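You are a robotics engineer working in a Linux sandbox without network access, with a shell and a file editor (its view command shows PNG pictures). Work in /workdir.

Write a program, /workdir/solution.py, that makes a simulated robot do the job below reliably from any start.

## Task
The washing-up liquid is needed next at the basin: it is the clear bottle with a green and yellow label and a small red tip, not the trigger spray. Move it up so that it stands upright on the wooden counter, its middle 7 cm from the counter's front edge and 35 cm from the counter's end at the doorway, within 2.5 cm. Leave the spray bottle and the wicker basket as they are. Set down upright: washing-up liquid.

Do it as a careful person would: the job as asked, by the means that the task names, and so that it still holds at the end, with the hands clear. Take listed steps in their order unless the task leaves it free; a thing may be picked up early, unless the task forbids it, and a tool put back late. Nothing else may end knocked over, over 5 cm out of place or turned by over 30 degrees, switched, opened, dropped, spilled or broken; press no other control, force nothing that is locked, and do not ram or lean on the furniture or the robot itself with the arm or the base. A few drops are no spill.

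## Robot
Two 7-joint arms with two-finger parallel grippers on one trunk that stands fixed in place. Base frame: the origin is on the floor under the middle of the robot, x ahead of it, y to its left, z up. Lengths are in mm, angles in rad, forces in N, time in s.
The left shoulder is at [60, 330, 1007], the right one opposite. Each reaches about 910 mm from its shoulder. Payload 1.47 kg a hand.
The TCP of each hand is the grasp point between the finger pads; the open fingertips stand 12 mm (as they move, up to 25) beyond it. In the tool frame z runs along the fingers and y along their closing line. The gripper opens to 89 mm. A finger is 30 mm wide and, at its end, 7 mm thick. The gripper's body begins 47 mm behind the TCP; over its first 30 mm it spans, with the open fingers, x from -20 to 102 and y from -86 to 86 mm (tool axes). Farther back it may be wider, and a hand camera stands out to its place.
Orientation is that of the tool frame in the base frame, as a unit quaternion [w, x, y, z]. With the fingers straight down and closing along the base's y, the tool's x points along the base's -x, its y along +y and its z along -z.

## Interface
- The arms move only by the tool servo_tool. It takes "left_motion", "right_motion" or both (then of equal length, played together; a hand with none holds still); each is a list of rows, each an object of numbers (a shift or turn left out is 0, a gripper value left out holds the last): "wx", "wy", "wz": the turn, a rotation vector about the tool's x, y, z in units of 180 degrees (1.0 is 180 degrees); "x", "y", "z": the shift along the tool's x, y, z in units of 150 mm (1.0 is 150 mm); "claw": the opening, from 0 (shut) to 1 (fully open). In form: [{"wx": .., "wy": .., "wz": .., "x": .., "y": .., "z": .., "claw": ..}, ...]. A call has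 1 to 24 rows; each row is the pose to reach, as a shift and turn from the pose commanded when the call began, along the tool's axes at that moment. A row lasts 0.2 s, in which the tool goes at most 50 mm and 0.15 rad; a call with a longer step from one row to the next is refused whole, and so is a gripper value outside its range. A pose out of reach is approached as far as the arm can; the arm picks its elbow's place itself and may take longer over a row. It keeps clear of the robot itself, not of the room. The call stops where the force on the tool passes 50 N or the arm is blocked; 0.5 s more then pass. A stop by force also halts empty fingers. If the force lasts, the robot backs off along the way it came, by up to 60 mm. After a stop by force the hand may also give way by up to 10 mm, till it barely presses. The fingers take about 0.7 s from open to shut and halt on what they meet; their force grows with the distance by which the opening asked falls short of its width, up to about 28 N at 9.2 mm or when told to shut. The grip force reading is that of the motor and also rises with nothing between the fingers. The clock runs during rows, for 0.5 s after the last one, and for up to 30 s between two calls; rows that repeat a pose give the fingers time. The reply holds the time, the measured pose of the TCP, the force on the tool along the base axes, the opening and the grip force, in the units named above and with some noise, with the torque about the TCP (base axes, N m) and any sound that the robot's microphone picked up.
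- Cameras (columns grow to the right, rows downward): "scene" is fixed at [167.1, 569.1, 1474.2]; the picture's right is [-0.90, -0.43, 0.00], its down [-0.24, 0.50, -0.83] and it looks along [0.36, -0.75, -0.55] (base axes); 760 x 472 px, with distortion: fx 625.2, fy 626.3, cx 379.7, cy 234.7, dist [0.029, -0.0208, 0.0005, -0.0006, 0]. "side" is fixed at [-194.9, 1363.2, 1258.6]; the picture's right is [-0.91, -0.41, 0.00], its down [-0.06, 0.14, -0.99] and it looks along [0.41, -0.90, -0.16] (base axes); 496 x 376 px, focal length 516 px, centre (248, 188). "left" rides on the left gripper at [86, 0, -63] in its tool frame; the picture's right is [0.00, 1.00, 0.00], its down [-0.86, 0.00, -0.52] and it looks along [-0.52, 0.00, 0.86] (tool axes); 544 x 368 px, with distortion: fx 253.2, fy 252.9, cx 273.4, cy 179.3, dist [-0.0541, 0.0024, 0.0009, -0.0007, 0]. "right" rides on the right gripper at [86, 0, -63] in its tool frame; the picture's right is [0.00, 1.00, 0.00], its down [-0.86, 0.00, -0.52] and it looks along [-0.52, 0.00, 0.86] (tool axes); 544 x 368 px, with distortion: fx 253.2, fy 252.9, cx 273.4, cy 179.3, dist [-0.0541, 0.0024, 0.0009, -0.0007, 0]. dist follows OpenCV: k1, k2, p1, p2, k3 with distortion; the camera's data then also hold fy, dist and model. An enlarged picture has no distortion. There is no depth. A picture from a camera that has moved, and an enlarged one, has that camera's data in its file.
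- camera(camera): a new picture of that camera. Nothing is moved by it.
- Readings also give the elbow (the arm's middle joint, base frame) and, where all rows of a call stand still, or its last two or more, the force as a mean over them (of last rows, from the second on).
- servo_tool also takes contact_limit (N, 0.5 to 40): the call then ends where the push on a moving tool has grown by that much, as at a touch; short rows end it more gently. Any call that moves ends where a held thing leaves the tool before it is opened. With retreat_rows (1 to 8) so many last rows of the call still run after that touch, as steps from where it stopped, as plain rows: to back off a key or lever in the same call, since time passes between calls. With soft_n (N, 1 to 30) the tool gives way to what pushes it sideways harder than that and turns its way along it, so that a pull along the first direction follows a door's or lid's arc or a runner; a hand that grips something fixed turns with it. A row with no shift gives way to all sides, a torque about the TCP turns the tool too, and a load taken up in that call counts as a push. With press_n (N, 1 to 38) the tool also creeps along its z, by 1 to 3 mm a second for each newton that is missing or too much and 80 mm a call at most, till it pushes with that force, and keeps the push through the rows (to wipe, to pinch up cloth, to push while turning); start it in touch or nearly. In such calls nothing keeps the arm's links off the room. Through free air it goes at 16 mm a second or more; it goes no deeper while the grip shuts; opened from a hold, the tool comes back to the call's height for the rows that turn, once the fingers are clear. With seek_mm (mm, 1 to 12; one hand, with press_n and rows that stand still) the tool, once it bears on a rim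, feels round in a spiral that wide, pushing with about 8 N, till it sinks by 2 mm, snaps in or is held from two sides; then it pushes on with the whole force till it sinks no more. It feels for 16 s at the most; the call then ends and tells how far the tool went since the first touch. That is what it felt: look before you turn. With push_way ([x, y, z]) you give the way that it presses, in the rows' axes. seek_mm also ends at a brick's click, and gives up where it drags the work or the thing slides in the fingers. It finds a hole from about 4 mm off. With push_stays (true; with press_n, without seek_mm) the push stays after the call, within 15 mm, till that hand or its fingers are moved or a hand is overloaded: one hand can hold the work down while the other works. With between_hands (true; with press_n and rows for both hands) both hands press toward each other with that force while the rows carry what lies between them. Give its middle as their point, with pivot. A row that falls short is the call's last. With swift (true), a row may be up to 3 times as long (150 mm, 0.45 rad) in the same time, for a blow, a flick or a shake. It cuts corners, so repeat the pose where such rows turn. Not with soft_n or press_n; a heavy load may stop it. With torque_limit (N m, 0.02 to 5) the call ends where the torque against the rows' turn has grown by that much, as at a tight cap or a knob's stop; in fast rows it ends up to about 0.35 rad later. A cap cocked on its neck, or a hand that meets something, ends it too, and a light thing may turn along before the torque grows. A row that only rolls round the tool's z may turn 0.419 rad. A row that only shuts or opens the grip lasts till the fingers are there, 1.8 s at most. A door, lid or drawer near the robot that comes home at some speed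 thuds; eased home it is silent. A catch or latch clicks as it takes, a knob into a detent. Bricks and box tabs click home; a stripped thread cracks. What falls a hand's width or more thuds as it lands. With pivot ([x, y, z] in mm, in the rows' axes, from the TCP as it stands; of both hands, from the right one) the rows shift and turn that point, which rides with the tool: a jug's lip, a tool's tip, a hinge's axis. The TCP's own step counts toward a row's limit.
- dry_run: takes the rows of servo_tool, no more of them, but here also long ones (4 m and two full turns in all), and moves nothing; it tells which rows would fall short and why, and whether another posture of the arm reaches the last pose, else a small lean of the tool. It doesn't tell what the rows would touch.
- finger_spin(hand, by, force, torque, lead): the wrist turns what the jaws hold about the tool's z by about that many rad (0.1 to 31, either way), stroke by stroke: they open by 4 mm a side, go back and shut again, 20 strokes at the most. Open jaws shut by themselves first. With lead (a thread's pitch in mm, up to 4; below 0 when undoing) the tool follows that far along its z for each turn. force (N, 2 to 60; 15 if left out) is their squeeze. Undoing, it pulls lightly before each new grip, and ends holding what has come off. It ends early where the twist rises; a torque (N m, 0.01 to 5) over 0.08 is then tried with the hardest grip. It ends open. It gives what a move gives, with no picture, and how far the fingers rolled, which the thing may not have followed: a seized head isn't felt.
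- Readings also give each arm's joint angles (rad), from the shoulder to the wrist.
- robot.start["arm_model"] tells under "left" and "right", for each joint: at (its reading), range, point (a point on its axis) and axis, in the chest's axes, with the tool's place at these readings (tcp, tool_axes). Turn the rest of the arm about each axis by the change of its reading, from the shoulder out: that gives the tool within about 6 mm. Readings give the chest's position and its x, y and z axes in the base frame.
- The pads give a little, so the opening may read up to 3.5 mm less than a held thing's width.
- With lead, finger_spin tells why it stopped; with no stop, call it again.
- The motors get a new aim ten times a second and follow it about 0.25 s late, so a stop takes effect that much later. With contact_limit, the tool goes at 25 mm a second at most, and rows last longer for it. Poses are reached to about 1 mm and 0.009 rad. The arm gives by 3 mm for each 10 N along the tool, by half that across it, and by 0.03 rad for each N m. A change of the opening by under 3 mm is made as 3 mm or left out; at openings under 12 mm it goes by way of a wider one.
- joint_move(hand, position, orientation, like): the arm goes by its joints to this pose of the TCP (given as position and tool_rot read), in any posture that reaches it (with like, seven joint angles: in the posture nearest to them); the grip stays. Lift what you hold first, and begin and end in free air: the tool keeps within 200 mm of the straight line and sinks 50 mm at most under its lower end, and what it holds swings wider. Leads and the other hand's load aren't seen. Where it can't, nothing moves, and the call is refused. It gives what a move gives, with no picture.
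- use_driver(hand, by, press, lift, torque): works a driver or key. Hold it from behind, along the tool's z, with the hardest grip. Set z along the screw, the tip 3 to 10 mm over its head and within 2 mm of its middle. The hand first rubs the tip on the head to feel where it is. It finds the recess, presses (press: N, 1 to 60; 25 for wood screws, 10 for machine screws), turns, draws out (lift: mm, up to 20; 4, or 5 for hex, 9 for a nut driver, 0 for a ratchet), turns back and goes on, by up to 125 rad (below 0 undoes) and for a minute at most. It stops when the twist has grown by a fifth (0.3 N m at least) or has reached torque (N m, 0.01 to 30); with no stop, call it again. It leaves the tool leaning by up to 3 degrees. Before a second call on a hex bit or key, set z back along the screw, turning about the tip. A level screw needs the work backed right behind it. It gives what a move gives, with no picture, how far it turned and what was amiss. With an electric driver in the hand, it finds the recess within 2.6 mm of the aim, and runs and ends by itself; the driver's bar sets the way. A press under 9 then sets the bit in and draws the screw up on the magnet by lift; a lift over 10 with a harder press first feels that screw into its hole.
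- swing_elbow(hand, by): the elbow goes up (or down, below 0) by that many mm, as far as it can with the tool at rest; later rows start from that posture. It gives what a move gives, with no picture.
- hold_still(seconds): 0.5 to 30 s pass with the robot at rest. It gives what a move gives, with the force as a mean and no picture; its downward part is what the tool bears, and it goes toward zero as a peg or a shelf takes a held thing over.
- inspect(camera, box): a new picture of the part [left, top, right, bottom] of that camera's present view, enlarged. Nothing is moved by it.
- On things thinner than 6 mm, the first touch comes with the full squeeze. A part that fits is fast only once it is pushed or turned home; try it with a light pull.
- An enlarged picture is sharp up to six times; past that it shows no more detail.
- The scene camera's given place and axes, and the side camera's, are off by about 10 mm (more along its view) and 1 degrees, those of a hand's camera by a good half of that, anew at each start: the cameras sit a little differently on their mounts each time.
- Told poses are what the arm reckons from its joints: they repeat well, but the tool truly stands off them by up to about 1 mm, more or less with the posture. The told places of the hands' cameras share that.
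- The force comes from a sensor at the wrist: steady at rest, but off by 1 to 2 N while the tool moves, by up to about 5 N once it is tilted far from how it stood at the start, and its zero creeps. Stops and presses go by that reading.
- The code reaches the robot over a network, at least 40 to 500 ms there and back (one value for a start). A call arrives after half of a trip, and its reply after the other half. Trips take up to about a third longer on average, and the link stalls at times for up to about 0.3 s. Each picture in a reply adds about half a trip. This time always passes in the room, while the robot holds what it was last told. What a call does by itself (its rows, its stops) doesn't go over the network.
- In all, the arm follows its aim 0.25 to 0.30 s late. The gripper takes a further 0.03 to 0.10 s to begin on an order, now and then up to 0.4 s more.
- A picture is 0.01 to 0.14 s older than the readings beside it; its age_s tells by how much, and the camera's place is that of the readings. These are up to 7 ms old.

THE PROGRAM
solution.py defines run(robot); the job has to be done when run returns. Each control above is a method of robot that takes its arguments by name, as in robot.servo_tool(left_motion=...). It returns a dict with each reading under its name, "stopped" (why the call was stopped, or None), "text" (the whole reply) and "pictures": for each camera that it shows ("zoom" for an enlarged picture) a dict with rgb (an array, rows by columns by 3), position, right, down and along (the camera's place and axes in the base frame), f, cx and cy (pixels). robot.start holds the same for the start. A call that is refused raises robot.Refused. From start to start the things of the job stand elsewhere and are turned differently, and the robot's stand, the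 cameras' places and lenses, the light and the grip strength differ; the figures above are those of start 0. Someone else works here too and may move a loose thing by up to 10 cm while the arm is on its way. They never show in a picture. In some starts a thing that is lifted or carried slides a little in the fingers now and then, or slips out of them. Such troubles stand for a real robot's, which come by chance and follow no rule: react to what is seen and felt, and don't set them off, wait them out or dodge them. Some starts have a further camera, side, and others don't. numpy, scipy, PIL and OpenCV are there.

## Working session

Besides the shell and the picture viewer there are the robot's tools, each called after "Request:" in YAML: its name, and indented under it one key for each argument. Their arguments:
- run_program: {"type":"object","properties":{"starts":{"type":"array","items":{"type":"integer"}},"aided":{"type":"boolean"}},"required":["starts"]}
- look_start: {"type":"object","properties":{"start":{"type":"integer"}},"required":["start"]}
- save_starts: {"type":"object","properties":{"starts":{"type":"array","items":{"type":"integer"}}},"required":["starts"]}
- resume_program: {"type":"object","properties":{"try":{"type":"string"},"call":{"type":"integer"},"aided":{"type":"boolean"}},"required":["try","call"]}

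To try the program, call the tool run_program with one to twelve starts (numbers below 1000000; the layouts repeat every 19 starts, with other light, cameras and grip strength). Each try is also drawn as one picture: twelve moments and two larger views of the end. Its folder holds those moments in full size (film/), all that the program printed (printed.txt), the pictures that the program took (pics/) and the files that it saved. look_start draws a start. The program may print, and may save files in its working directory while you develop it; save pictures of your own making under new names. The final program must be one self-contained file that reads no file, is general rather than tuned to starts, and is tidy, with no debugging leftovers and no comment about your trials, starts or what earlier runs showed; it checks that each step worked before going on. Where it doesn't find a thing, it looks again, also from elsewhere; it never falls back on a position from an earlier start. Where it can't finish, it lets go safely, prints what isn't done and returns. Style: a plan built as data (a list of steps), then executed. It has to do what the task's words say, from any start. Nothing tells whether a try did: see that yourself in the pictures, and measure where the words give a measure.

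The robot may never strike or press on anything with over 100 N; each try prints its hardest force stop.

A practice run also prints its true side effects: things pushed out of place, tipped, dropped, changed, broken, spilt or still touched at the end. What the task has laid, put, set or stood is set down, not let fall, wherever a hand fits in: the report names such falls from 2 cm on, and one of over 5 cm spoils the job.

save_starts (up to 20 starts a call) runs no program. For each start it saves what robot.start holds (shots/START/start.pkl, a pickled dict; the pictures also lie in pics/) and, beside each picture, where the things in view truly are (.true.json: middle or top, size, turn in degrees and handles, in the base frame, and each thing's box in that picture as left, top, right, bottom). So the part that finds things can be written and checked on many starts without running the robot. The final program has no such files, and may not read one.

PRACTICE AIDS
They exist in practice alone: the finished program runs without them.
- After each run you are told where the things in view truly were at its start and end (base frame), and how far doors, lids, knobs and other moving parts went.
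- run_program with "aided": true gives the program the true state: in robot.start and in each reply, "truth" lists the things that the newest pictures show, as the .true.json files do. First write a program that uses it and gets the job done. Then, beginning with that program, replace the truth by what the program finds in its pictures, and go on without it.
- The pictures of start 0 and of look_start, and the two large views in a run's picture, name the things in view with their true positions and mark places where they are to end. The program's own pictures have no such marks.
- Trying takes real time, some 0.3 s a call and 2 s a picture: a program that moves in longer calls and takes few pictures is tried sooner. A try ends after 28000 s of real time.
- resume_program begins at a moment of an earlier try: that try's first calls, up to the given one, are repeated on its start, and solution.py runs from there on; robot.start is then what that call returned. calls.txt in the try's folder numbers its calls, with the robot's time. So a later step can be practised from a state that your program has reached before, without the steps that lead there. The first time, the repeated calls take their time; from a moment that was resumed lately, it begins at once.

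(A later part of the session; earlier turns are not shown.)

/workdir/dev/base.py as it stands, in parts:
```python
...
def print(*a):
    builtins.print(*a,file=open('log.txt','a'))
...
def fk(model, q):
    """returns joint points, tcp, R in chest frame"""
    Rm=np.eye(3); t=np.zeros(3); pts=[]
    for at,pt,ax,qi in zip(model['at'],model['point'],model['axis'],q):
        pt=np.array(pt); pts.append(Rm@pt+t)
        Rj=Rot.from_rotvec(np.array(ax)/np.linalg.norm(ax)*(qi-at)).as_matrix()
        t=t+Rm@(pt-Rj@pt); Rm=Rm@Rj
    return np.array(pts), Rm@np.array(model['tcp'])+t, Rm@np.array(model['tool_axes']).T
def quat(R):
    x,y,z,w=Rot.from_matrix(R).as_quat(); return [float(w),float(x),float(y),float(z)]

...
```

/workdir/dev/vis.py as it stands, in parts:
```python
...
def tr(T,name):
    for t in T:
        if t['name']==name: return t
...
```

View /workdir/pics/a.png

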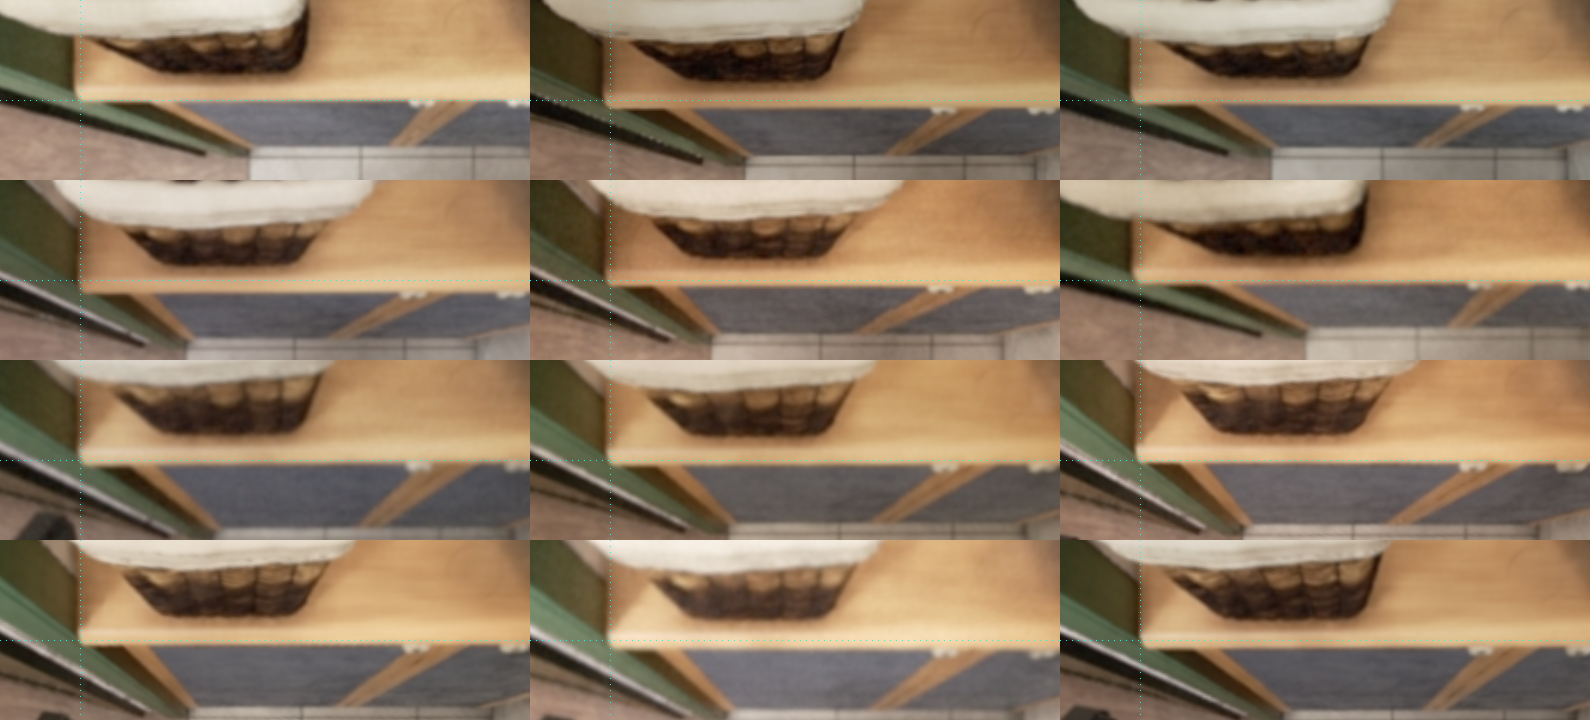

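```bash
mkdir -p /workdir/dev && cd /workdir && cat > dev/sol.py <<'E'
"""Stand the washing-up liquid at its place on the counter beside the basin.

The right hand does the job, guided by its own camera. It finds the counter's corner at the
doorway and the bottle's red tip, takes the bottle by the collar under that tip, and carries it
just above the wood in short stages, weighing it after each. Lengths are in mm, forces in N.
"""
from collections import namedtuple
from itertools import combinations, product

import cv2
import numpy as np
from scipy.ndimage import gaussian_filter1d, map_coordinates, uniform_filter1d
from scipy.optimize import least_squares
from scipy.spatial.transform import Rotation

UP = np.array([0.0, 0.0, 1.0])

# Where the bottle's middle is to stand, and the miss that is left uncorrected.
FROM_FRONT = 70.0
FROM_END = 350.0
ACCEPTED_MISS = 10.0

# The bottle. Its tip is the middle of the red disc on the cap; the red parts are solids of
# revolution, given as (radius, height over the tip).
TIP_HEIGHT = 212.5
TIP_PARTS = (((4.0, 6.0), (4.0, 2.0)), ((4.0, 3.0), (9.5, 1.0), (9.5, -2.3)), ((6.7, -2.3), (6.7, -11.0)))
COLLAR_WIDTHS = (22.0, 27.5)
LEAST_WEIGHT = 1.2

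# A worktop's usual height, which only narrows the search, and the drop to its rounded nose.
USUAL_WORKTOP = 850.0
WORKTOP_SPREAD = 60.0
NOSE_DROP = 15.0


def unit(vector):
    return vector / np.linalg.norm(vector, axis=-1, keepdims=True)


def tool_pose(reading, hand):
    w, x, y, z = reading[hand + "_tool_rot"]
    return np.array(reading[hand + "_position"], float), Rotation.from_quat([x, y, z, w]).as_matrix()


def sample(image, pixels):
    return map_coordinates(image, [pixels[..., 1], pixels[..., 0]], order=1, mode="nearest")


class View:
    """A picture of the right hand's camera, with the geometry to map points into it."""

    def __init__(self, picture, reading, hand="right"):
        self.rgb = cv2.GaussianBlur(np.asarray(picture["rgb"], np.float32), (0, 0), 0.7)
        self.focal = np.array([picture["f"], picture.get("fy", picture["f"])], float)
        self.centre = np.array([picture["cx"], picture["cy"]], float)
        self.dist = np.array(picture.get("dist", np.zeros(5)), float)
        self.tcp, self.tool = tool_pose(reading, hand)
        self.opening = reading[hand + "_width"]
        axes = np.column_stack([picture[name] for name in ("right", "down", "along")])
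        self.told_axes = Rotation.from_matrix(axes).as_matrix()
        self.told_offset = (np.array(picture["position"], float) - self.tcp) @ self.told_axes
        self.remount(np.zeros(6))

    def remount(self, mount):
        """Correct the camera's told seat by a shift (mount[:3]) and a turn about the TCP (mount[3:])."""
        self.axes = self.told_axes @ Rotation.from_rotvec(mount[3:]).as_matrix()
        self.place = self.tcp + self.axes @ (self.told_offset + mount[:3])
        return self

    def project(self, points):
        local = (points - self.place) @ self.axes
        x, y = np.moveaxis(local[..., :2] / np.maximum(local[..., 2:], 1.0), -1, 0)
        k1, k2, p1, p2, k3 = self.dist
        r2 = np.minimum(x * x + y * y, 3.0)
        gain = 1 + r2 * (k1 + r2 * (k2 + r2 * k3))
        bent = np.stack([x * gain + 2 * p1 * x * y + p2 * (r2 + 2 * x * x),
                         y * gain + 2 * p2 * x * y + p1 * (r2 + 2 * y * y)], axis=-1)
        return bent * self.focal + self.centre

    def ray(self, pixel):
        flat = cv2.undistortPoints(((pixel - self.centre) / self.focal).reshape(1, 1, 2), np.eye(3), self.dist)
        return unit(self.axes @ np.append(flat.ravel(), 1.0))

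    def shows(self, pixels):
        return np.all((pixels >= 2) & (pixels <= np.array(self.rgb.shape[1::-1]) - 3), axis=-1)


def finger_outline(opening):
    """Points on the fingers' outline as the hand camera sees it, and the outline's way there (tool axes)."""
    inner, outer = opening / 2, opening / 2 + 7
    edges = (((15, outer, -24), (15, outer, 8), 10), ((15, outer - 1, 11), (15, inner + 3, 11), 4),
             ((11, inner, 11.5), (-11, inner, 11.5), 10), ((-15, inner, 7), (-15, inner, -20), 10))
    points, ways = [], []
    for side, (first, last, count) in product((1, -1), edges):
        first, last = np.multiply(first, (1, side, 1)), np.multiply(last, (1, side, 1))
        points.extend(np.linspace(first, last, count))
        ways.extend([side * unit(last - first)] * count)
    return np.array(points), np.array(ways)


def mount_from_fingers(views):
    """How the camera sits on its mount, from the dark fingers that all views share; None if unclear."""
    view = views[-1].remount(np.zeros(6))
    bright = np.max([each.rgb.max(axis=2) for each in views], axis=0)
    points, ways = finger_outline(view.opening)
    points, ways = view.tcp + points @ view.tool.T, ways @ view.tool.T
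    tangent = unit(view.project(points + ways) - view.project(points))
    outward = np.column_stack([-tangent[:, 1], tangent[:, 0]])

    across, along = np.arange(-15, 15.1, 1.5), np.arange(-30, 30.1, 3)
    shifts = np.array(list(product(across, across, along)))
    pixels = view.project(points - (shifts @ view.axes.T)[:, None])
    level = np.log(bright + 10)
    contrast = sample(level, pixels + 3 * outward) - sample(level, pixels - 3 * outward)
    mount = np.append(shifts[np.tanh(contrast).mean(axis=1).argmax()], np.zeros(3))

    def misfit(trial, edge, clear):
        gaps = ((view.remount(trial).project(points) - edge) * outward).sum(axis=1)
        # The fingers tell little of the camera's pitch, so that is held.
        return np.concatenate([gaps[clear] / 0.7, trial / (10, 10, 10, 0.0001, 0.008, 0.008)])

    for reach in (6, 4, 3):
        offsets = np.arange(-reach, reach, 0.1)[:, None]
        lines = view.remount(mount).project(points)[:, None] + offsets * outward[:, None]
        slope = gaussian_filter1d(sample(bright, lines), 7, axis=1, order=1)
        found = lines[np.arange(len(lines)), slope.argmax(axis=1)], slope.max(axis=1) > 0.4
        fit = least_squares(misfit, mount, args=found, loss="soft_l1", x_scale=[1] * 3 + [0.001] * 3)
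        mount = fit.x
    return mount if np.sum(np.abs(fit.fun[:-6]) < 2) > 0.6 * len(points) else None


class Counter(namedtuple("Counter", "corner inward")):
    """The counter top: its front corner at the doorway, and the level way from its front edge to the wall."""

    def point(self, from_front, from_end, height):
        return self.corner + from_front * self.inward + from_end * np.cross(self.inward, UP) + height * UP

    def from_front(self, point):
        return (point - self.corner) @ self.inward

    def heading(self):
        return np.degrees(np.arctan2(self.inward[1], self.inward[0]))


def counter_in(view, height):
    """The counter as this view shows it if its top lies at that height; None if its corner is not seen."""
    wood = view.rgb[..., 0] - view.rgb[..., 2]

    # The front edge is the line on which most cross-sections turn most sharply into wood.
    xs, ys = np.meshgrid(np.arange(300.0, 750.0), np.arange(-500.0, 600.0, 4))
    pixels = view.project(np.stack([xs, ys, np.full_like(xs, height - NOSE_DROP)], axis=-1))
    rise = gaussian_filter1d(sample(wood, pixels), 2, axis=1, order=1) * view.shows(pixels)
    x, y, strength = xs[0, rise.argmax(axis=1)], ys[:, 0], rise.max(axis=1)
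    strong = strength > max(1.0, 0.4 * np.percentile(strength, 85))
    lines = [np.polyfit(y[[i, j]], x[[i, j]], 1) for i, j in combinations(np.flatnonzero(strong)[::4], 2)]
    on_edge = max((strong & (np.abs(np.polyval(line, y) - x) < 3) for line in lines), key=np.sum, default=[])
    unbroken = np.flatnonzero(uniform_filter1d(np.array(on_edge, float), 9) > 0.5)
    if len(unbroken) < 50:
        return None
    line = np.polyfit(y[on_edge], x[on_edge], 1)

    # The doorway is on the left: there the strip of wood just behind that edge breaks off.
    last = y[unbroken[-1]]
    rough = Counter(np.array([np.polyval(line, last), last, height]), unit(np.array([1.0, -line[0], 0.0])))
    lengths = np.arange(-45.0, 46.0)
    pixels = view.project(np.array([[rough.point(depth, length, 0) for length in lengths] for depth in range(8, 20, 2)]))
    strip = sample(wood, pixels).mean(axis=0)
    if not view.shows(pixels).all() or strip[:15].mean() > 0.6 * strip[-15:].mean():
        return None
    end = lengths[gaussian_filter1d(strip, 2, order=1).argmax()]
    return Counter(rough.point(0, end, 0), rough.inward)


def red_blobs(view):
    """The pixels of each red patch."""
    red, green, blue = np.moveaxis(view.rgb, -1, 0)
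    mask = (green < 0.42 * red) & (blue < 0.45 * red) & (red > 45)
    count, labels, stats, _ = cv2.connectedComponentsWithStats(mask.astype(np.uint8))
    return [np.argwhere(labels == i)[:, ::-1] for i in range(1, count) if stats[i, cv2.CC_STAT_AREA] >= 25]


def tip_pixels(view, tip):
    """The pixels that the red parts cover if the bottle stands upright with its tip there."""
    angles = np.linspace(0, 2 * np.pi, 24, endpoint=False)
    ring = np.column_stack([np.cos(angles), np.sin(angles), np.zeros_like(angles)])
    parts = [view.project(np.vstack([tip + radius * ring + rise * UP for radius, rise in part])) for part in TIP_PARTS]
    canvas = np.zeros(view.rgb.shape[:2], np.uint8)
    for part in parts:
        cv2.fillConvexPoly(canvas, cv2.convexHull(np.rint(16 * part).astype(np.int32)), 1, shift=4)
    return np.argwhere(canvas)[:, ::-1]


def match_tip(view, blob, tip):
    """How well a blob has the tip's size and shape (0 to 1), and the pixel at which it puts the tip."""
    model = tip_pixels(view, tip)
    if not len(model) or not view.shows(blob).all():
        return 0.0, None
    shift = blob.mean(axis=0) - model.mean(axis=0)
    shared = len(set(map(tuple, blob)) & set(map(tuple, model + np.rint(shift).astype(int))))
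    return shared / (len(blob) + len(model) - shared), view.project(tip) + shift


def crossing(views, pixels):
    """The point nearest to the rays through these pixels."""
    across = [np.eye(3) - np.outer(ray, ray) for ray in (view.ray(pixel) for view, pixel in zip(views, pixels))]
    return np.linalg.lstsq(sum(across), sum(part @ view.place for part, view in zip(across, views)), rcond=None)[0]
E
cat > dev/t4.py <<'E'
import sys; sys.path.insert(0,'/workdir/dev')
from sol import *
import pickle,glob,time
from vis import tr
np.set_printoptions(precision=1,suppress=True,linewidth=170)
for f in sorted(glob.glob('/workdir/runs/00[67]*/log.pkl')):
    L=pickle.load(open(f,'rb'))
    Vs={e[0]:View(e[2],e[3],e[1]) for e in L if e[1]!='scene'}
    end=tr(L[0][4],'lined wicker basket')['centre'][1]+146
    P=np.array(tr(L[0][4],'washing-up liquid cap')['centre'])+[0,0,13.5]
    def ce(k):
        c=counter_in(Vs[k],848)
        return None if c is None else (c.point(70,350,0)-[550,end-350,848])[:2]
    raw=ce('v0')
    m=mount_from_fingers([Vs[k] for k in('start','v0','v1','v2')])
    for v in Vs.values(): v.remount(m)
    fin=ce('v0')
    views=[Vs['v1'],Vs['v2']]
    c=[]
    for bs in product(*map(red_blobs,views)):
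        px=[b.mean(0) for b in bs]; X=crossing(views,px)
        miss=max(np.linalg.norm(v.project(X)-p) for v,p in zip(views,px))
        if miss<6 and abs(X[2]-1060)<100: c.append((round(min(match_tip(v,b,X)[0] for v,b in zip(views,bs)),2),round(miss,1),X-P))
    c.sort(key=lambda a:-a[0])
    obs=[]
    for k in ('v1','v2','pre','pre2','at'):
        v=Vs[k]; b=min(red_blobs(v),key=lambda b:np.linalg.norm(b.mean(0)-v.project(P))); obs.append((v,*match_tip(v,b,P)))
    def res(x):
        mm=np.r_[m[:3],x[3:]]
        return np.r_[np.concatenate([(a[0].remount(mm).project(x[:3])-a[2])/0.4 for a in obs]),(x[3:]-m[3:])/0.01]
    s=least_squares(res,np.r_[P,m[3:]],x_scale=[1,1,1,.01,.01,.01]); m2=np.r_[m[:3],s.x[3:]]
    for v in Vs.values(): v.remount(m2)
    print(f[14:26],'raw',raw,'fing',fin,'rot',ce('v0'),ce('v1'),np.degrees(m2[3:]),'tip',s.x[:3]-P,'iou',[round(a[1],2) for a in obs]); print('      ',*[f'{a} {b} {x};' for a,b,x in c[:3]])
E
python3 dev/t4.py
```

```text
006_start10/ raw [5.5 5.2] fing [-0.   0.6] rot [0.4 1.3] [ 0.4 -8.8] [ 0.1  0.1 -0.1] tip [0.9 1.2 2.6] iou [0.43, 0.5, 0.81, 0.82, 0.89]
       0.44 0.0 [ 1.   0.5 -1.5];
006_start11/ raw [-6.   5.1] fing [-1.7  1.2] rot [-1.9  0. ] [ -1.4 -30.9] [0.  0.4 0. ] tip [-0.1 -1.  -0.4] iou [0.47, 0.53, 0.75, 0.78, 0.87]
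       0.48 0.1 [ 0.4  0.1 -4. ];
006_start12/ raw [1.2 6.6] fing [-0.5  2.9] rot [-1.   0.8] [ -0.5 -19.1] [-0.   0.4 -0.2] tip [-0.2 -1.2  2.3] iou [0.6, 0.68, 0.83, 0.88, 0.94]
       0.6 0.0 [ 1.4 -0.7 -1.8];
006_start13/ raw [-3.  -6.1] fing [-1.7  0.2] rot [1.4 1.2] [  1.6 -44.9] [ 0.4  0.1 -0.2] tip [0.5 0.6 3.4] iou [0.5, 0.55, 0.75, 0.84, 0.95]
       0.53 0.1 [ 1.3  0.1 -3.4];
006_start14/ raw [-5.1  4.9] fing [-6.8  1. ] rot [-3.9  3.6] [ -1.3 -22.3] [ 0.4 -0.1  1. ] tip [ 0.5 -0.8 -0.2] iou [0.39, 0.41, 0.67, 0.79, 0.88]
       0.4 0.1 [-0.2 -1.4 -6.2];
006_start15/ raw [-1.6  7.1] fing [-4.3 -2.7] rot [-2.4  0. ] [-2. -0.] [ 0.3 -0.3  0. ] tip [ 0.5 -0.6  0.9] iou [0.57, 0.64, 0.79, 0.85, 0.94]
       0.58 0.1 [ 0.8 -1.3 -4.8];
006_start2/l raw [0.3 6.2] fing [-3.2 -1.7] rot [-3.9 -0.6] [-4.1 -2.8] [-0.1  0.1 -0.2] tip [ 0.7 -0.6 -2.7] iou [0.51, 0.54, 0.75, 0.78, 0.77]
       0.53 0.1 [-0.2 -1.5 -4.7];
006_start5/l raw [-6.5  3. ] fing [-1.6  1.2] rot [2.4 2.3] [  1.3 -29.8] [ 0.5 -0.2 -0.2] tip [ 0.4 -0.9  3.3] iou [0.44, 0.5, 0.67, 0.67, 0.86]
       0.44 0.4 [-0.1 -1.4 -1.9];
006_start6/l raw [-2.9 -0.3] fing [-1.6  0.1] rot [-2.7  4. ] [ -1.7 -22.9] [-0.2 -0.6 -0.2] tip [ 0.9  0.3 -0.7] iou [0.48, 0.54, 0.73, 0.77, 0.77]
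       0.49 0.0 [ 0.8 -1.6 -3.2];
006_start7/l raw [2.2 6.8] fing [ 2.6 -4.6] rot [0.4 1.2] [ 0.7 -2.9] [-0.3 -0.4 -0.4] tip [ 0.3 -0.1  2.8] iou [0.65, 0.75, 0.8, 0.83, 0.93]
       0.64 0.1 [-0.1 -2.3  2.1];
006_start8/l raw [-0.5 -9.2] fing [-2.2 -2. ] rot [ 0.9 -0.7] [  0.5 -36.8] [ 0.3 -0.5 -0.3] tip [-0.7 -0.3  3.7] iou [0.44, 0.51, 0.73, 0.86, 0.9]
       0.45 0.2 [-3.5 -1.5  0.6];
006_start9/l raw [-7.6 -7.2] fing [-7.6  0.1] rot [-1.7  1. ] [ -1.4 -29. ] [ 0.8 -0.5 -0.1] tip [ 0.2 -0.7  0.8] iou [0.51, 0.55, 0.81, 0.86, 0.95]
       0.53 0.2 [-1.3 -0.8 -6.9];
007_start0/l raw [ 5.7 11. ] fing [1.8 3.2] rot [0.2 2.3] [  0.2 -22.7] [-0.3  0.4 -0.2] tip [0.2 0.8 2.6] iou [0.57, 0.63, 0.73, 0.74, 0.9]
       0.58 0.3 [ 3.2 -0.3 -2.2];
007_start16/ raw [-1.  13.4] fing [-5.5  4.2] rot [-3.8  3.7] [-1.7 -7.1] [ 0.4  0.1 -0.2] tip [-0.6  1.4  1.2] iou [0.59, 0.66, 0.81, 0.89, 0.97]
       0.6 0.2 [ 0.3  2.1 -4.9];
007_start17/ raw [-4.7  9.2] fing [-3.   6.7] rot [1.6 3.8] [  2.2 -40.9] [0.6 0.3 0.3] tip [0.3 0.2 3.7] iou [0.57, 0.67, 0.75, 0.77, 0.92]
       0.58 0.4 [ 2.2  1.9 -3.9];
007_start18/ raw [-7.7  8. ] fing [-10.    0.2] rot [-0.3  1.2] [ -0.6 -18.9] [ 1.4  0.2 -0.2] tip [ 0.  -0.2  2.6] iou [0.62, 0.72, 0.75, 0.81, 0.93]
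       0.65 0.8 [-0.7  0.8 -6.5];
007_start2/l raw [2.5 6.8] fing [-4.3  2.9] rot [-3.4 -0.8] [ -3.5 -29.9] [ 0.   0.6 -0.2] tip [ 0.2 -1.4 -1.7] iou [0.49, 0.59, 0.75, 0.82, 0.93]
       0.5 0.4 [ 1.5  0.  -4.5];
007_start31/ raw [-0.8  2.5] fing [-0.9  4.2] rot [-3.   1.2] [ -2.8 -35.8] [-0.3  0.2 -0.6] tip [-0.7  0.2  1.5] iou [0.53, 0.7, 0.8, 0.82, 0.94]
       0.53 0.2 [ 1.   0.8 -1.4];
```

```bash
cd /workdir; cat > /tmp/s.py <<'E'
import sys; sys.path.insert(0,'/workdir/dev')
from base import fk,quat,pose
import pickle,numpy as np
np.set_printoptions(precision=2,suppress=True,linewidth=170)
for s in range(20):
    r=pickle.load(open(f'/workdir/shots/{s}/start.pkl','rb'))
    C=np.array(r['chest position'])
    _,t,R=fk(r['arm_model']['left'],[-0.1,-0.65,0,2.2,0,1.59,-2.6])
    print(s,r['left_position'],r['right_position'],r['left_tool_rot'],r['right_tool_rot'],r['right_width'],C,(t+C).round(),np.array(quat(R)))
print(R)
E
python3 /tmp/s.py; cat runs/007_start17/log.txt | cut -c1-260; grep -v '^ ' runs/007_start17/calls.txt | cut -c1-150 | head -12
```

```text
0 [376.3, 108.4, 1109.1] [387.3, -253.1, 1078.9] [0.0, 0.0, 1.0, 0.0] [0.0, 0.0, 1.0, 0.0] 88.8 [   0.1   -0.  1007. ] [ 340.  358. 1110.] [ 0.   -0.32  0.95 -0.  ]
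1 [361.5, 151.3, 1106.9] [356.0, -163.1, 1118.6] [0.0, 0.001, 1.0, -0.001] [0.0, 0.001, 1.0, 0.0] 88.8 [   0.    -0.  1006.9] [ 340.  358. 1110.] [ 0.   -0.32  0.95 -0.  ]
2 [390.0, 37.1, 1054.7] [318.7, -228.8, 1180.7] [0.0, 0.0, 1.0, 0.0] [-0.001, 0.001, 1.0, 0.001] 88.9 [  -0.1   -0.  1007.1] [ 340.  358. 1110.] [ 0.   -0.32  0.95 -0.  ]
3 [391.3, 21.1, 1160.0] [359.3, -291.2, 1106.4] [0.001, 0.0, 1.0, 0.0] [0.001, 0.0, 1.0, 0.001] 88.7 [   0.    -0.  1007.1] [ 340.  358. 1110.] [ 0.   -0.32  0.95 -0.  ]
4 [368.7, 131.5, 1144.5] [357.2, -160.9, 1123.2] [-0.001, 0.0, 1.0, 0.001] [-0.001, 0.001, 1.0, 0.0] 88.8 [   0.2    0.1 1007. ] [ 340.  358. 1110.] [ 0.   -0.32  0.95 -0.  ]
5 [379.6, 94.3, 1131.3] [328.6, -213.7, 1145.6] [0.0, 0.001, 1.0, 0.001] [0.0, 0.0, 1.0, 0.0] 88.8 [  -0.     0.1 1007.1] [ 340.  358. 1110.] [ 0.   -0.32  0.95 -0.  ]
6 [384.5, 75.5, 1121.8] [363.0, -285.9, 1119.9] [0.001, 0.001, 1.0, -0.001] [0.001, -0.003, 1.0, 0.002] 88.9 [  -0.     0.1 1007. ] [ 340.  358. 1110.] [ 0.   -0.32  0.95 -0.  ]
7 [457.5, 69.7, 1127.0] [331.6, -209.1, 1154.6] [0.0, 0.0, 1.0, 0.0] [0.0, 0.0, 1.0, -0.001] 88.9 [   0.2    0.1 1007. ] [ 340.  358. 1110.] [ 0.   -0.32  0.95 -0.  ]
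8 [371.5, 123.6, 1162.5] [344.6, -186.5, 1111.2] [0.0, 0.001, 1.0, 0.0] [0.0, 0.001, 1.0, 0.0] 88.8 [  -0.1   -0.1 1006.8] [ 340.  358. 1110.] [ 0.   -0.32  0.95 -0.  ]
9 [384.3, 75.3, 1145.7] [356.2, -295.6, 1145.1] [0.0, 0.001, 1.0, 0.0] [0.0, 0.001, 1.0, 0.0] 88.8 [   0.     0.1 1007.1] [ 340.  358. 1110.] [ 0.   -0.32  0.95 -0.  ]
10 [386.8, 61.5, 1172.2] [309.6, -240.6, 1172.8] [0.0, -0.002, 1.0, 0.0] [0.001, 0.001, 1.0, 0.001] 88.7 [  -0.    -0.1 1006.8] [ 340.  358. 1110.] [ 0.   -0.32  0.95 -0.  ]
11 [319.1, 29.5, 1175.4] [339.1, -314.9, 1152.2] [-0.001, 0.0, 1.0, 0.001] [0.002, -0.001, 1.0, 0.001] 88.8 [  -0.     0.2 1007.1] [ 340.  358. 1110.] [ 0.   -0.32  0.95 -0.  ]
12 [360.9, 151.8, 1146.0] [333.0, -206.4, 1139.2] [0.001, 0.001, 1.0, 0.001] [0.0, 0.0, 1.0, 0.0] 88.8 [   0.1   -0.  1007.1] [ 340.  358. 1110.] [ 0.   -0.32  0.95 -0.  ]
13 [380.6, 92.5, 1100.9] [343.7, -187.7, 1142.8] [0.0, 0.0, 1.0, 0.0] [0.001, 0.0, 1.0, 0.001] 88.7 [  -0.    -0.1 1006.9] [ 340.  358. 1110.] [ 0.   -0.32  0.95 -0.  ]
14 [318.3, 33.9, 1141.6] [321.7, -223.9, 1140.8] [0.0, 0.001, 1.0, 0.0] [-0.001, 0.001, 1.0, 0.0] 88.8 [  -0.1   -0.1 1007. ] [ 340.  358. 1110.] [ 0.   -0.32  0.95 -0.  ]
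15 [388.1, 51.3, 1076.6] [329.4, -211.2, 1154.5] [0.0, 0.0, 1.0, 0.0] [0.0, -0.001, 1.0, 0.0] 88.7 [   0.1    0.  1006.9] [ 340.  358. 1110.] [ 0.   -0.32  0.95 -0.  ]
16 [374.4, 116.6, 1121.3] [406.9, -220.3, 1080.2] [0.001, 0.0, 1.0, 0.0] [0.001, 0.0, 1.0, -0.001] 88.7 [   0.1    0.1 1007.1] [ 340.  358. 1110.] [ 0.   -0.32  0.95 -0.  ]
17 [387.3, 58.2, 1086.2] [393.3, -243.2, 1108.7] [0.0, 0.001, 1.0, 0.0] [0.0, 0.0, 1.0, 0.0] 88.9 [   0.2   -0.2 1007. ] [ 340.  358. 1110.] [ 0.   -0.32  0.95 -0.  ]
18 [462.5, 21.8, 1089.1] [325.5, -217.8, 1146.9] [0.001, 0.001, 1.0, 0.0] [0.0, 0.0, 1.0, 0.0] 88.7 [  -0.1    0.  1006.8] [ 340.  358. 1110.] [ 0.   -0.32  0.95 -0.  ]
19 [377.5, 103.5, 1136.5] [349.7, -175.7, 1183.1] [0.0, 0.001, 1.0, 0.0] [0.0, 0.0, 1.0, 0.0] 88.8 [  -0.1   -0.3 1007. ] [ 340.  358. 1110.] [ 0.   -0.32  0.95 -0.  ]
[[-0.8 -0.6  0. ]
 [-0.6  0.8  0. ]
 [-0.  -0.  -1. ]]
    start [([643.0, -80.0, 944.0], 30.0, 0), ([643.0, -80.0, 1047.0], 30.0, 0), ([713.0, -160.0, 978.0], 180.0, 0), ([607.0, 74.0, 948.0], 180.0, 0)]
park t 2.7 [340.4, 358.1, 1110.1] F [-0.2, -0.3, 0.2] T [0.03, -0.04, 0.0] w 88.9 0.2 q [-0.056, -0.649, -0.031, 2.197, -0.014, 1.592, -2.58] el [-75.0, 324.2, 1272.1] stop None []
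like [ 0.07 -0.49  0.75  1.83 -0.12  1.26  0.84]
v0 t 7.2 [349.8, 9.8, 1219.8] F [-1.1, -0.5, 0.9] T [0.05, -0.05, 0.04] w 88.9 0.1 q [0.079, -0.496, 0.744, 1.836, -0.112, 1.253, 0.841] el [-48.0, -303.1, 1283.0] stop None []
    v0 [([643.0, -80.0, 944.0], 30.0, 0), ([643.0, -80.0, 1047.0], 30.0, 0), None, ([607.0, 74.0, 948.0], 180.0, 0)]
v1 t 9.0 [431.0, 19.2, 1190.4] F [-2.9, -0.2, 1.9] T [0.11, 0.0, 0.19] w 88.9 0.1 q [-0.543, -0.527, 1.353, 1.791, -0.522, 1.189, 1.435] el [-30.8, -215.1, 1266.1] stop None []
    v1 [([643.0, -80.0, 944.0], 30.0, 0), ([643.0, -80.0, 1047.0], 30.0, 0), ([713.0, -160.0, 978.0], 180.0, 0), ([607.0, 74.0, 948.0], 180.0, 0)]
v2 t 10.6 [469.0, -109.3, 1179.9] F [-3.0, 0.5, 1.8] T [0.05, -0.01, 0.09] w 88.9 0.1 q [-0.175, -0.634, 0.766, 2.227, -0.562, 0.805, 1.255] el [-74.9, -269.0, 1265.8] stop None []
    v2 [([643.0, -80.0, 944.0], 30.0, 0), ([643.0, -80.0, 1047.0], 30.0, 0), ([713.0, -160.0, 978.0], 180.0, 0), ([607.0, 74.0, 948.0], 180.0, 0)]
pre t 12.4 [549.0, -25.2, 1147.2] F [-2.3, 0.0, 1.2] T [0.06, -0.1, 0.14] w 48.6 0.1 q [-1.206, -0.326, 1.843, 1.641, -0.513, 1.134, 1.381] el [68.9, -212.0, 1280.1] stop None []
    pre [([643.0, -80.0, 944.0], 30.0, 0), ([643.0, -80.0, 1047.0], 30.0, 0), ([713.0, -160.0, 978.0], 180.0, 0), ([607.0, 74.0, 948.0], 180.0, 0)]
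pre2 t 13.8 [596.9, -53.4, 1093.8] F [-2.5, 0.0, 1.4] T [0.07, -0.09, 0.15] w 48.6 0.1 q [-1.382, -0.412, 1.888, 1.728, -0.445, 0.923, 1.344] el [84.0, -190.8, 1268.9] stop None []
    pre2 [([643.0, -80.0, 944.0], 30.0, 0), ([643.0, -80.0, 1047.0], 30.0, 0), ([713.0, -160.0, 978.0], 180.0, 0), ([607.0, 74.0, 948.0], 180.0, 0)]
at t 17.1 [639.1, -78.2, 1051.9] F [-2.3, 0.3, 1.4] T [0.05, -0.09, 0.11] w 48.6 0.1 q [-1.585, -0.496, 1.988, 1.744, -0.384, 0.777, 1.299] el [110.1, -172.0, 1254.9] stop None []
    at [([643.0, -80.0, 944.0], 30.0, 0), ([643.0, -80.0, 1047.0], 30.0, 0), ([713.0, -160.0, 978.0], 180.0, 0), ([607.0, 74.0, 948.0], 180.0, 0)]
shut t 19.1 [639.6, -78.2, 1052.4] F [-1.8, -0.1, 1.4] T [0.1, -0.07, 0.15] w 24.8 27.9 q [-1.585, -0.497, 1.99, 1.742, -0.382, 0.777, 1.297] el [110.0, -172.0, 1254.0] stop None []
    shut [([643.0, -80.0, 944.0], 30.0, 0), ([643.0, -80.0, 1047.0], 30.0, 0), ([713.0, -160.0, 978.0], 180.0, 0), ([607.0, 74.0, 948.0], 180.0, 0)]
lift t 21.1 [639.5, -78.1, 1069.4] F [-2.4, -0.1, 3.5] T [0.06, -0.16, 0.13] w 24.1 28.0 q [-1.578, -0.483, 1.977, 1.71, -0.377, 0.812, 1.274] el [109.0, -176.0, 1257.1] stop None []
    lift [([642.0, -80.0, 944.0], 29.0, 0), ([643.0, -80.0, 1047.0], 29.0, 0), ([713.0, -160.0, 978.0], 180.0, 0), ([607.0, 74.0, 948.0], 180.0, 0)]
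out t 23.2 [590.3, -74.7, 1071.5] F [-0.5, 1.5, 8.0] T [0.22, -0.48, 0.12] w 22.8 28.1 q [-1.285, -0.356, 1.803, 1.866, -0.541, 0.845, 1.433] el [77.0, -207.2, 1276.9] stop None []
    out [([617.0, -79.0, 948.0], 30.0, 14), ([593.0, -77.0, 1048.0], 30.0, 14), ([713.0, -160.0, 978.0], 180.0, 0), ([607.0, 74.0, 948.0], 180.0, 0)]
over t 25.6 [546.6, -126.2, 1071.3] F [0.1, 2.4, 10.0] T [0.46, -0.74, 0.19] w 22.8 27.3 q [-0.62, -0.297, 1.15, 2.11, -0.637, 0.819, 1.47] el [35.0, -253.2, 1292.9] stop None []
    over [([574.0, -129.0, 948.0], 30.0, 14), ([549.0, -128.0, 1047.0], 30.0, 14), ([713.0, -160.0, 978.0], 180.0, 0), ([607.0, 74.0, 948.0], 180.0, 0)]
down t 27.0 [546.7, -125.4, 1071.5] F [-1.5, 0.3, 1.8] T [0.13, -0.15, 0.13] w 22.8 28.0 q [-0.618, -0.298, 1.148, 2.112, -0.637, 0.815, 1.473] el [33.9, -253.2, 1292.9] stop stopped in row 3 (right hand): the force on the tool changed by as much as was asked;
    down [([574.0, -129.0, 948.0], 31.0, 14), ([549.0, -128.0, 1047.0], 31.0, 14), ([713.0, -160.0, 978.0], 180.0, 0), ([607.0, 74.0, 948.0], 180.0, 0)]
open t 28.9 [547.1, -126.2, 1071.4] F [-2.1, 0.0, 1.4] T [0.06, -0.08, 0.12] w 49.3 0.0 q [-0.62, -0.298, 1.148, 2.112, -0.639, 0.813, 1.473] el [33.9, -253.2, 1292.9] stop None []
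    open [([595.0, -128.0, 945.0], 31.0, 2), ([593.0, -125.0, 1048.0], 31.0, 2), ([713.0, -160.0, 978.0], 180.0, 0), ([607.0, 74.0, 948.0], 180.0, 0)]
back t 30.3 [469.8, -81.4, 1151.4] F [-2.0, -0.3, 1.1] T [0.07, -0.1, 0.14] w 49.3 0.0 q [-0.375, -0.468, 1.016, 1.986, -0.414, 1.093, 1.318] el [-22.9, -248.8, 1280.9] stop None []
    back [([598.0, -130.0, 944.0], 31.0, 0), ([598.0, -130.0, 1047.0], 31.0, 0), ([713.0, -160.0, 978.0], 180.0, 0), ([607.0, 74.0, 948.0], 180.0, 0)]
ight_elbow: [-22.9, -248.8, 1280.9]
right joints allow a turn about the tool's z of: [2.793, -4.538]
chest position: [0.2, -0.2, 1007.0]
chest axes: [[1.0, 0.0, 0.0], [0.0, 1.0, 0.0], [0.0, 0.0, 1.0]]
1 1.0 s servo_tool
2 2.7 s joint_move
3 7.2 s joint_move
4 7.3 s camera
5 9.0 s servo_tool
6 9.1 s camera
7 10.6 s servo_tool
8 10.7 s camera
9 12.4 s servo_tool
10 12.5 s camera
11 13.8 s servo_tool
12 13.9 s camera
```

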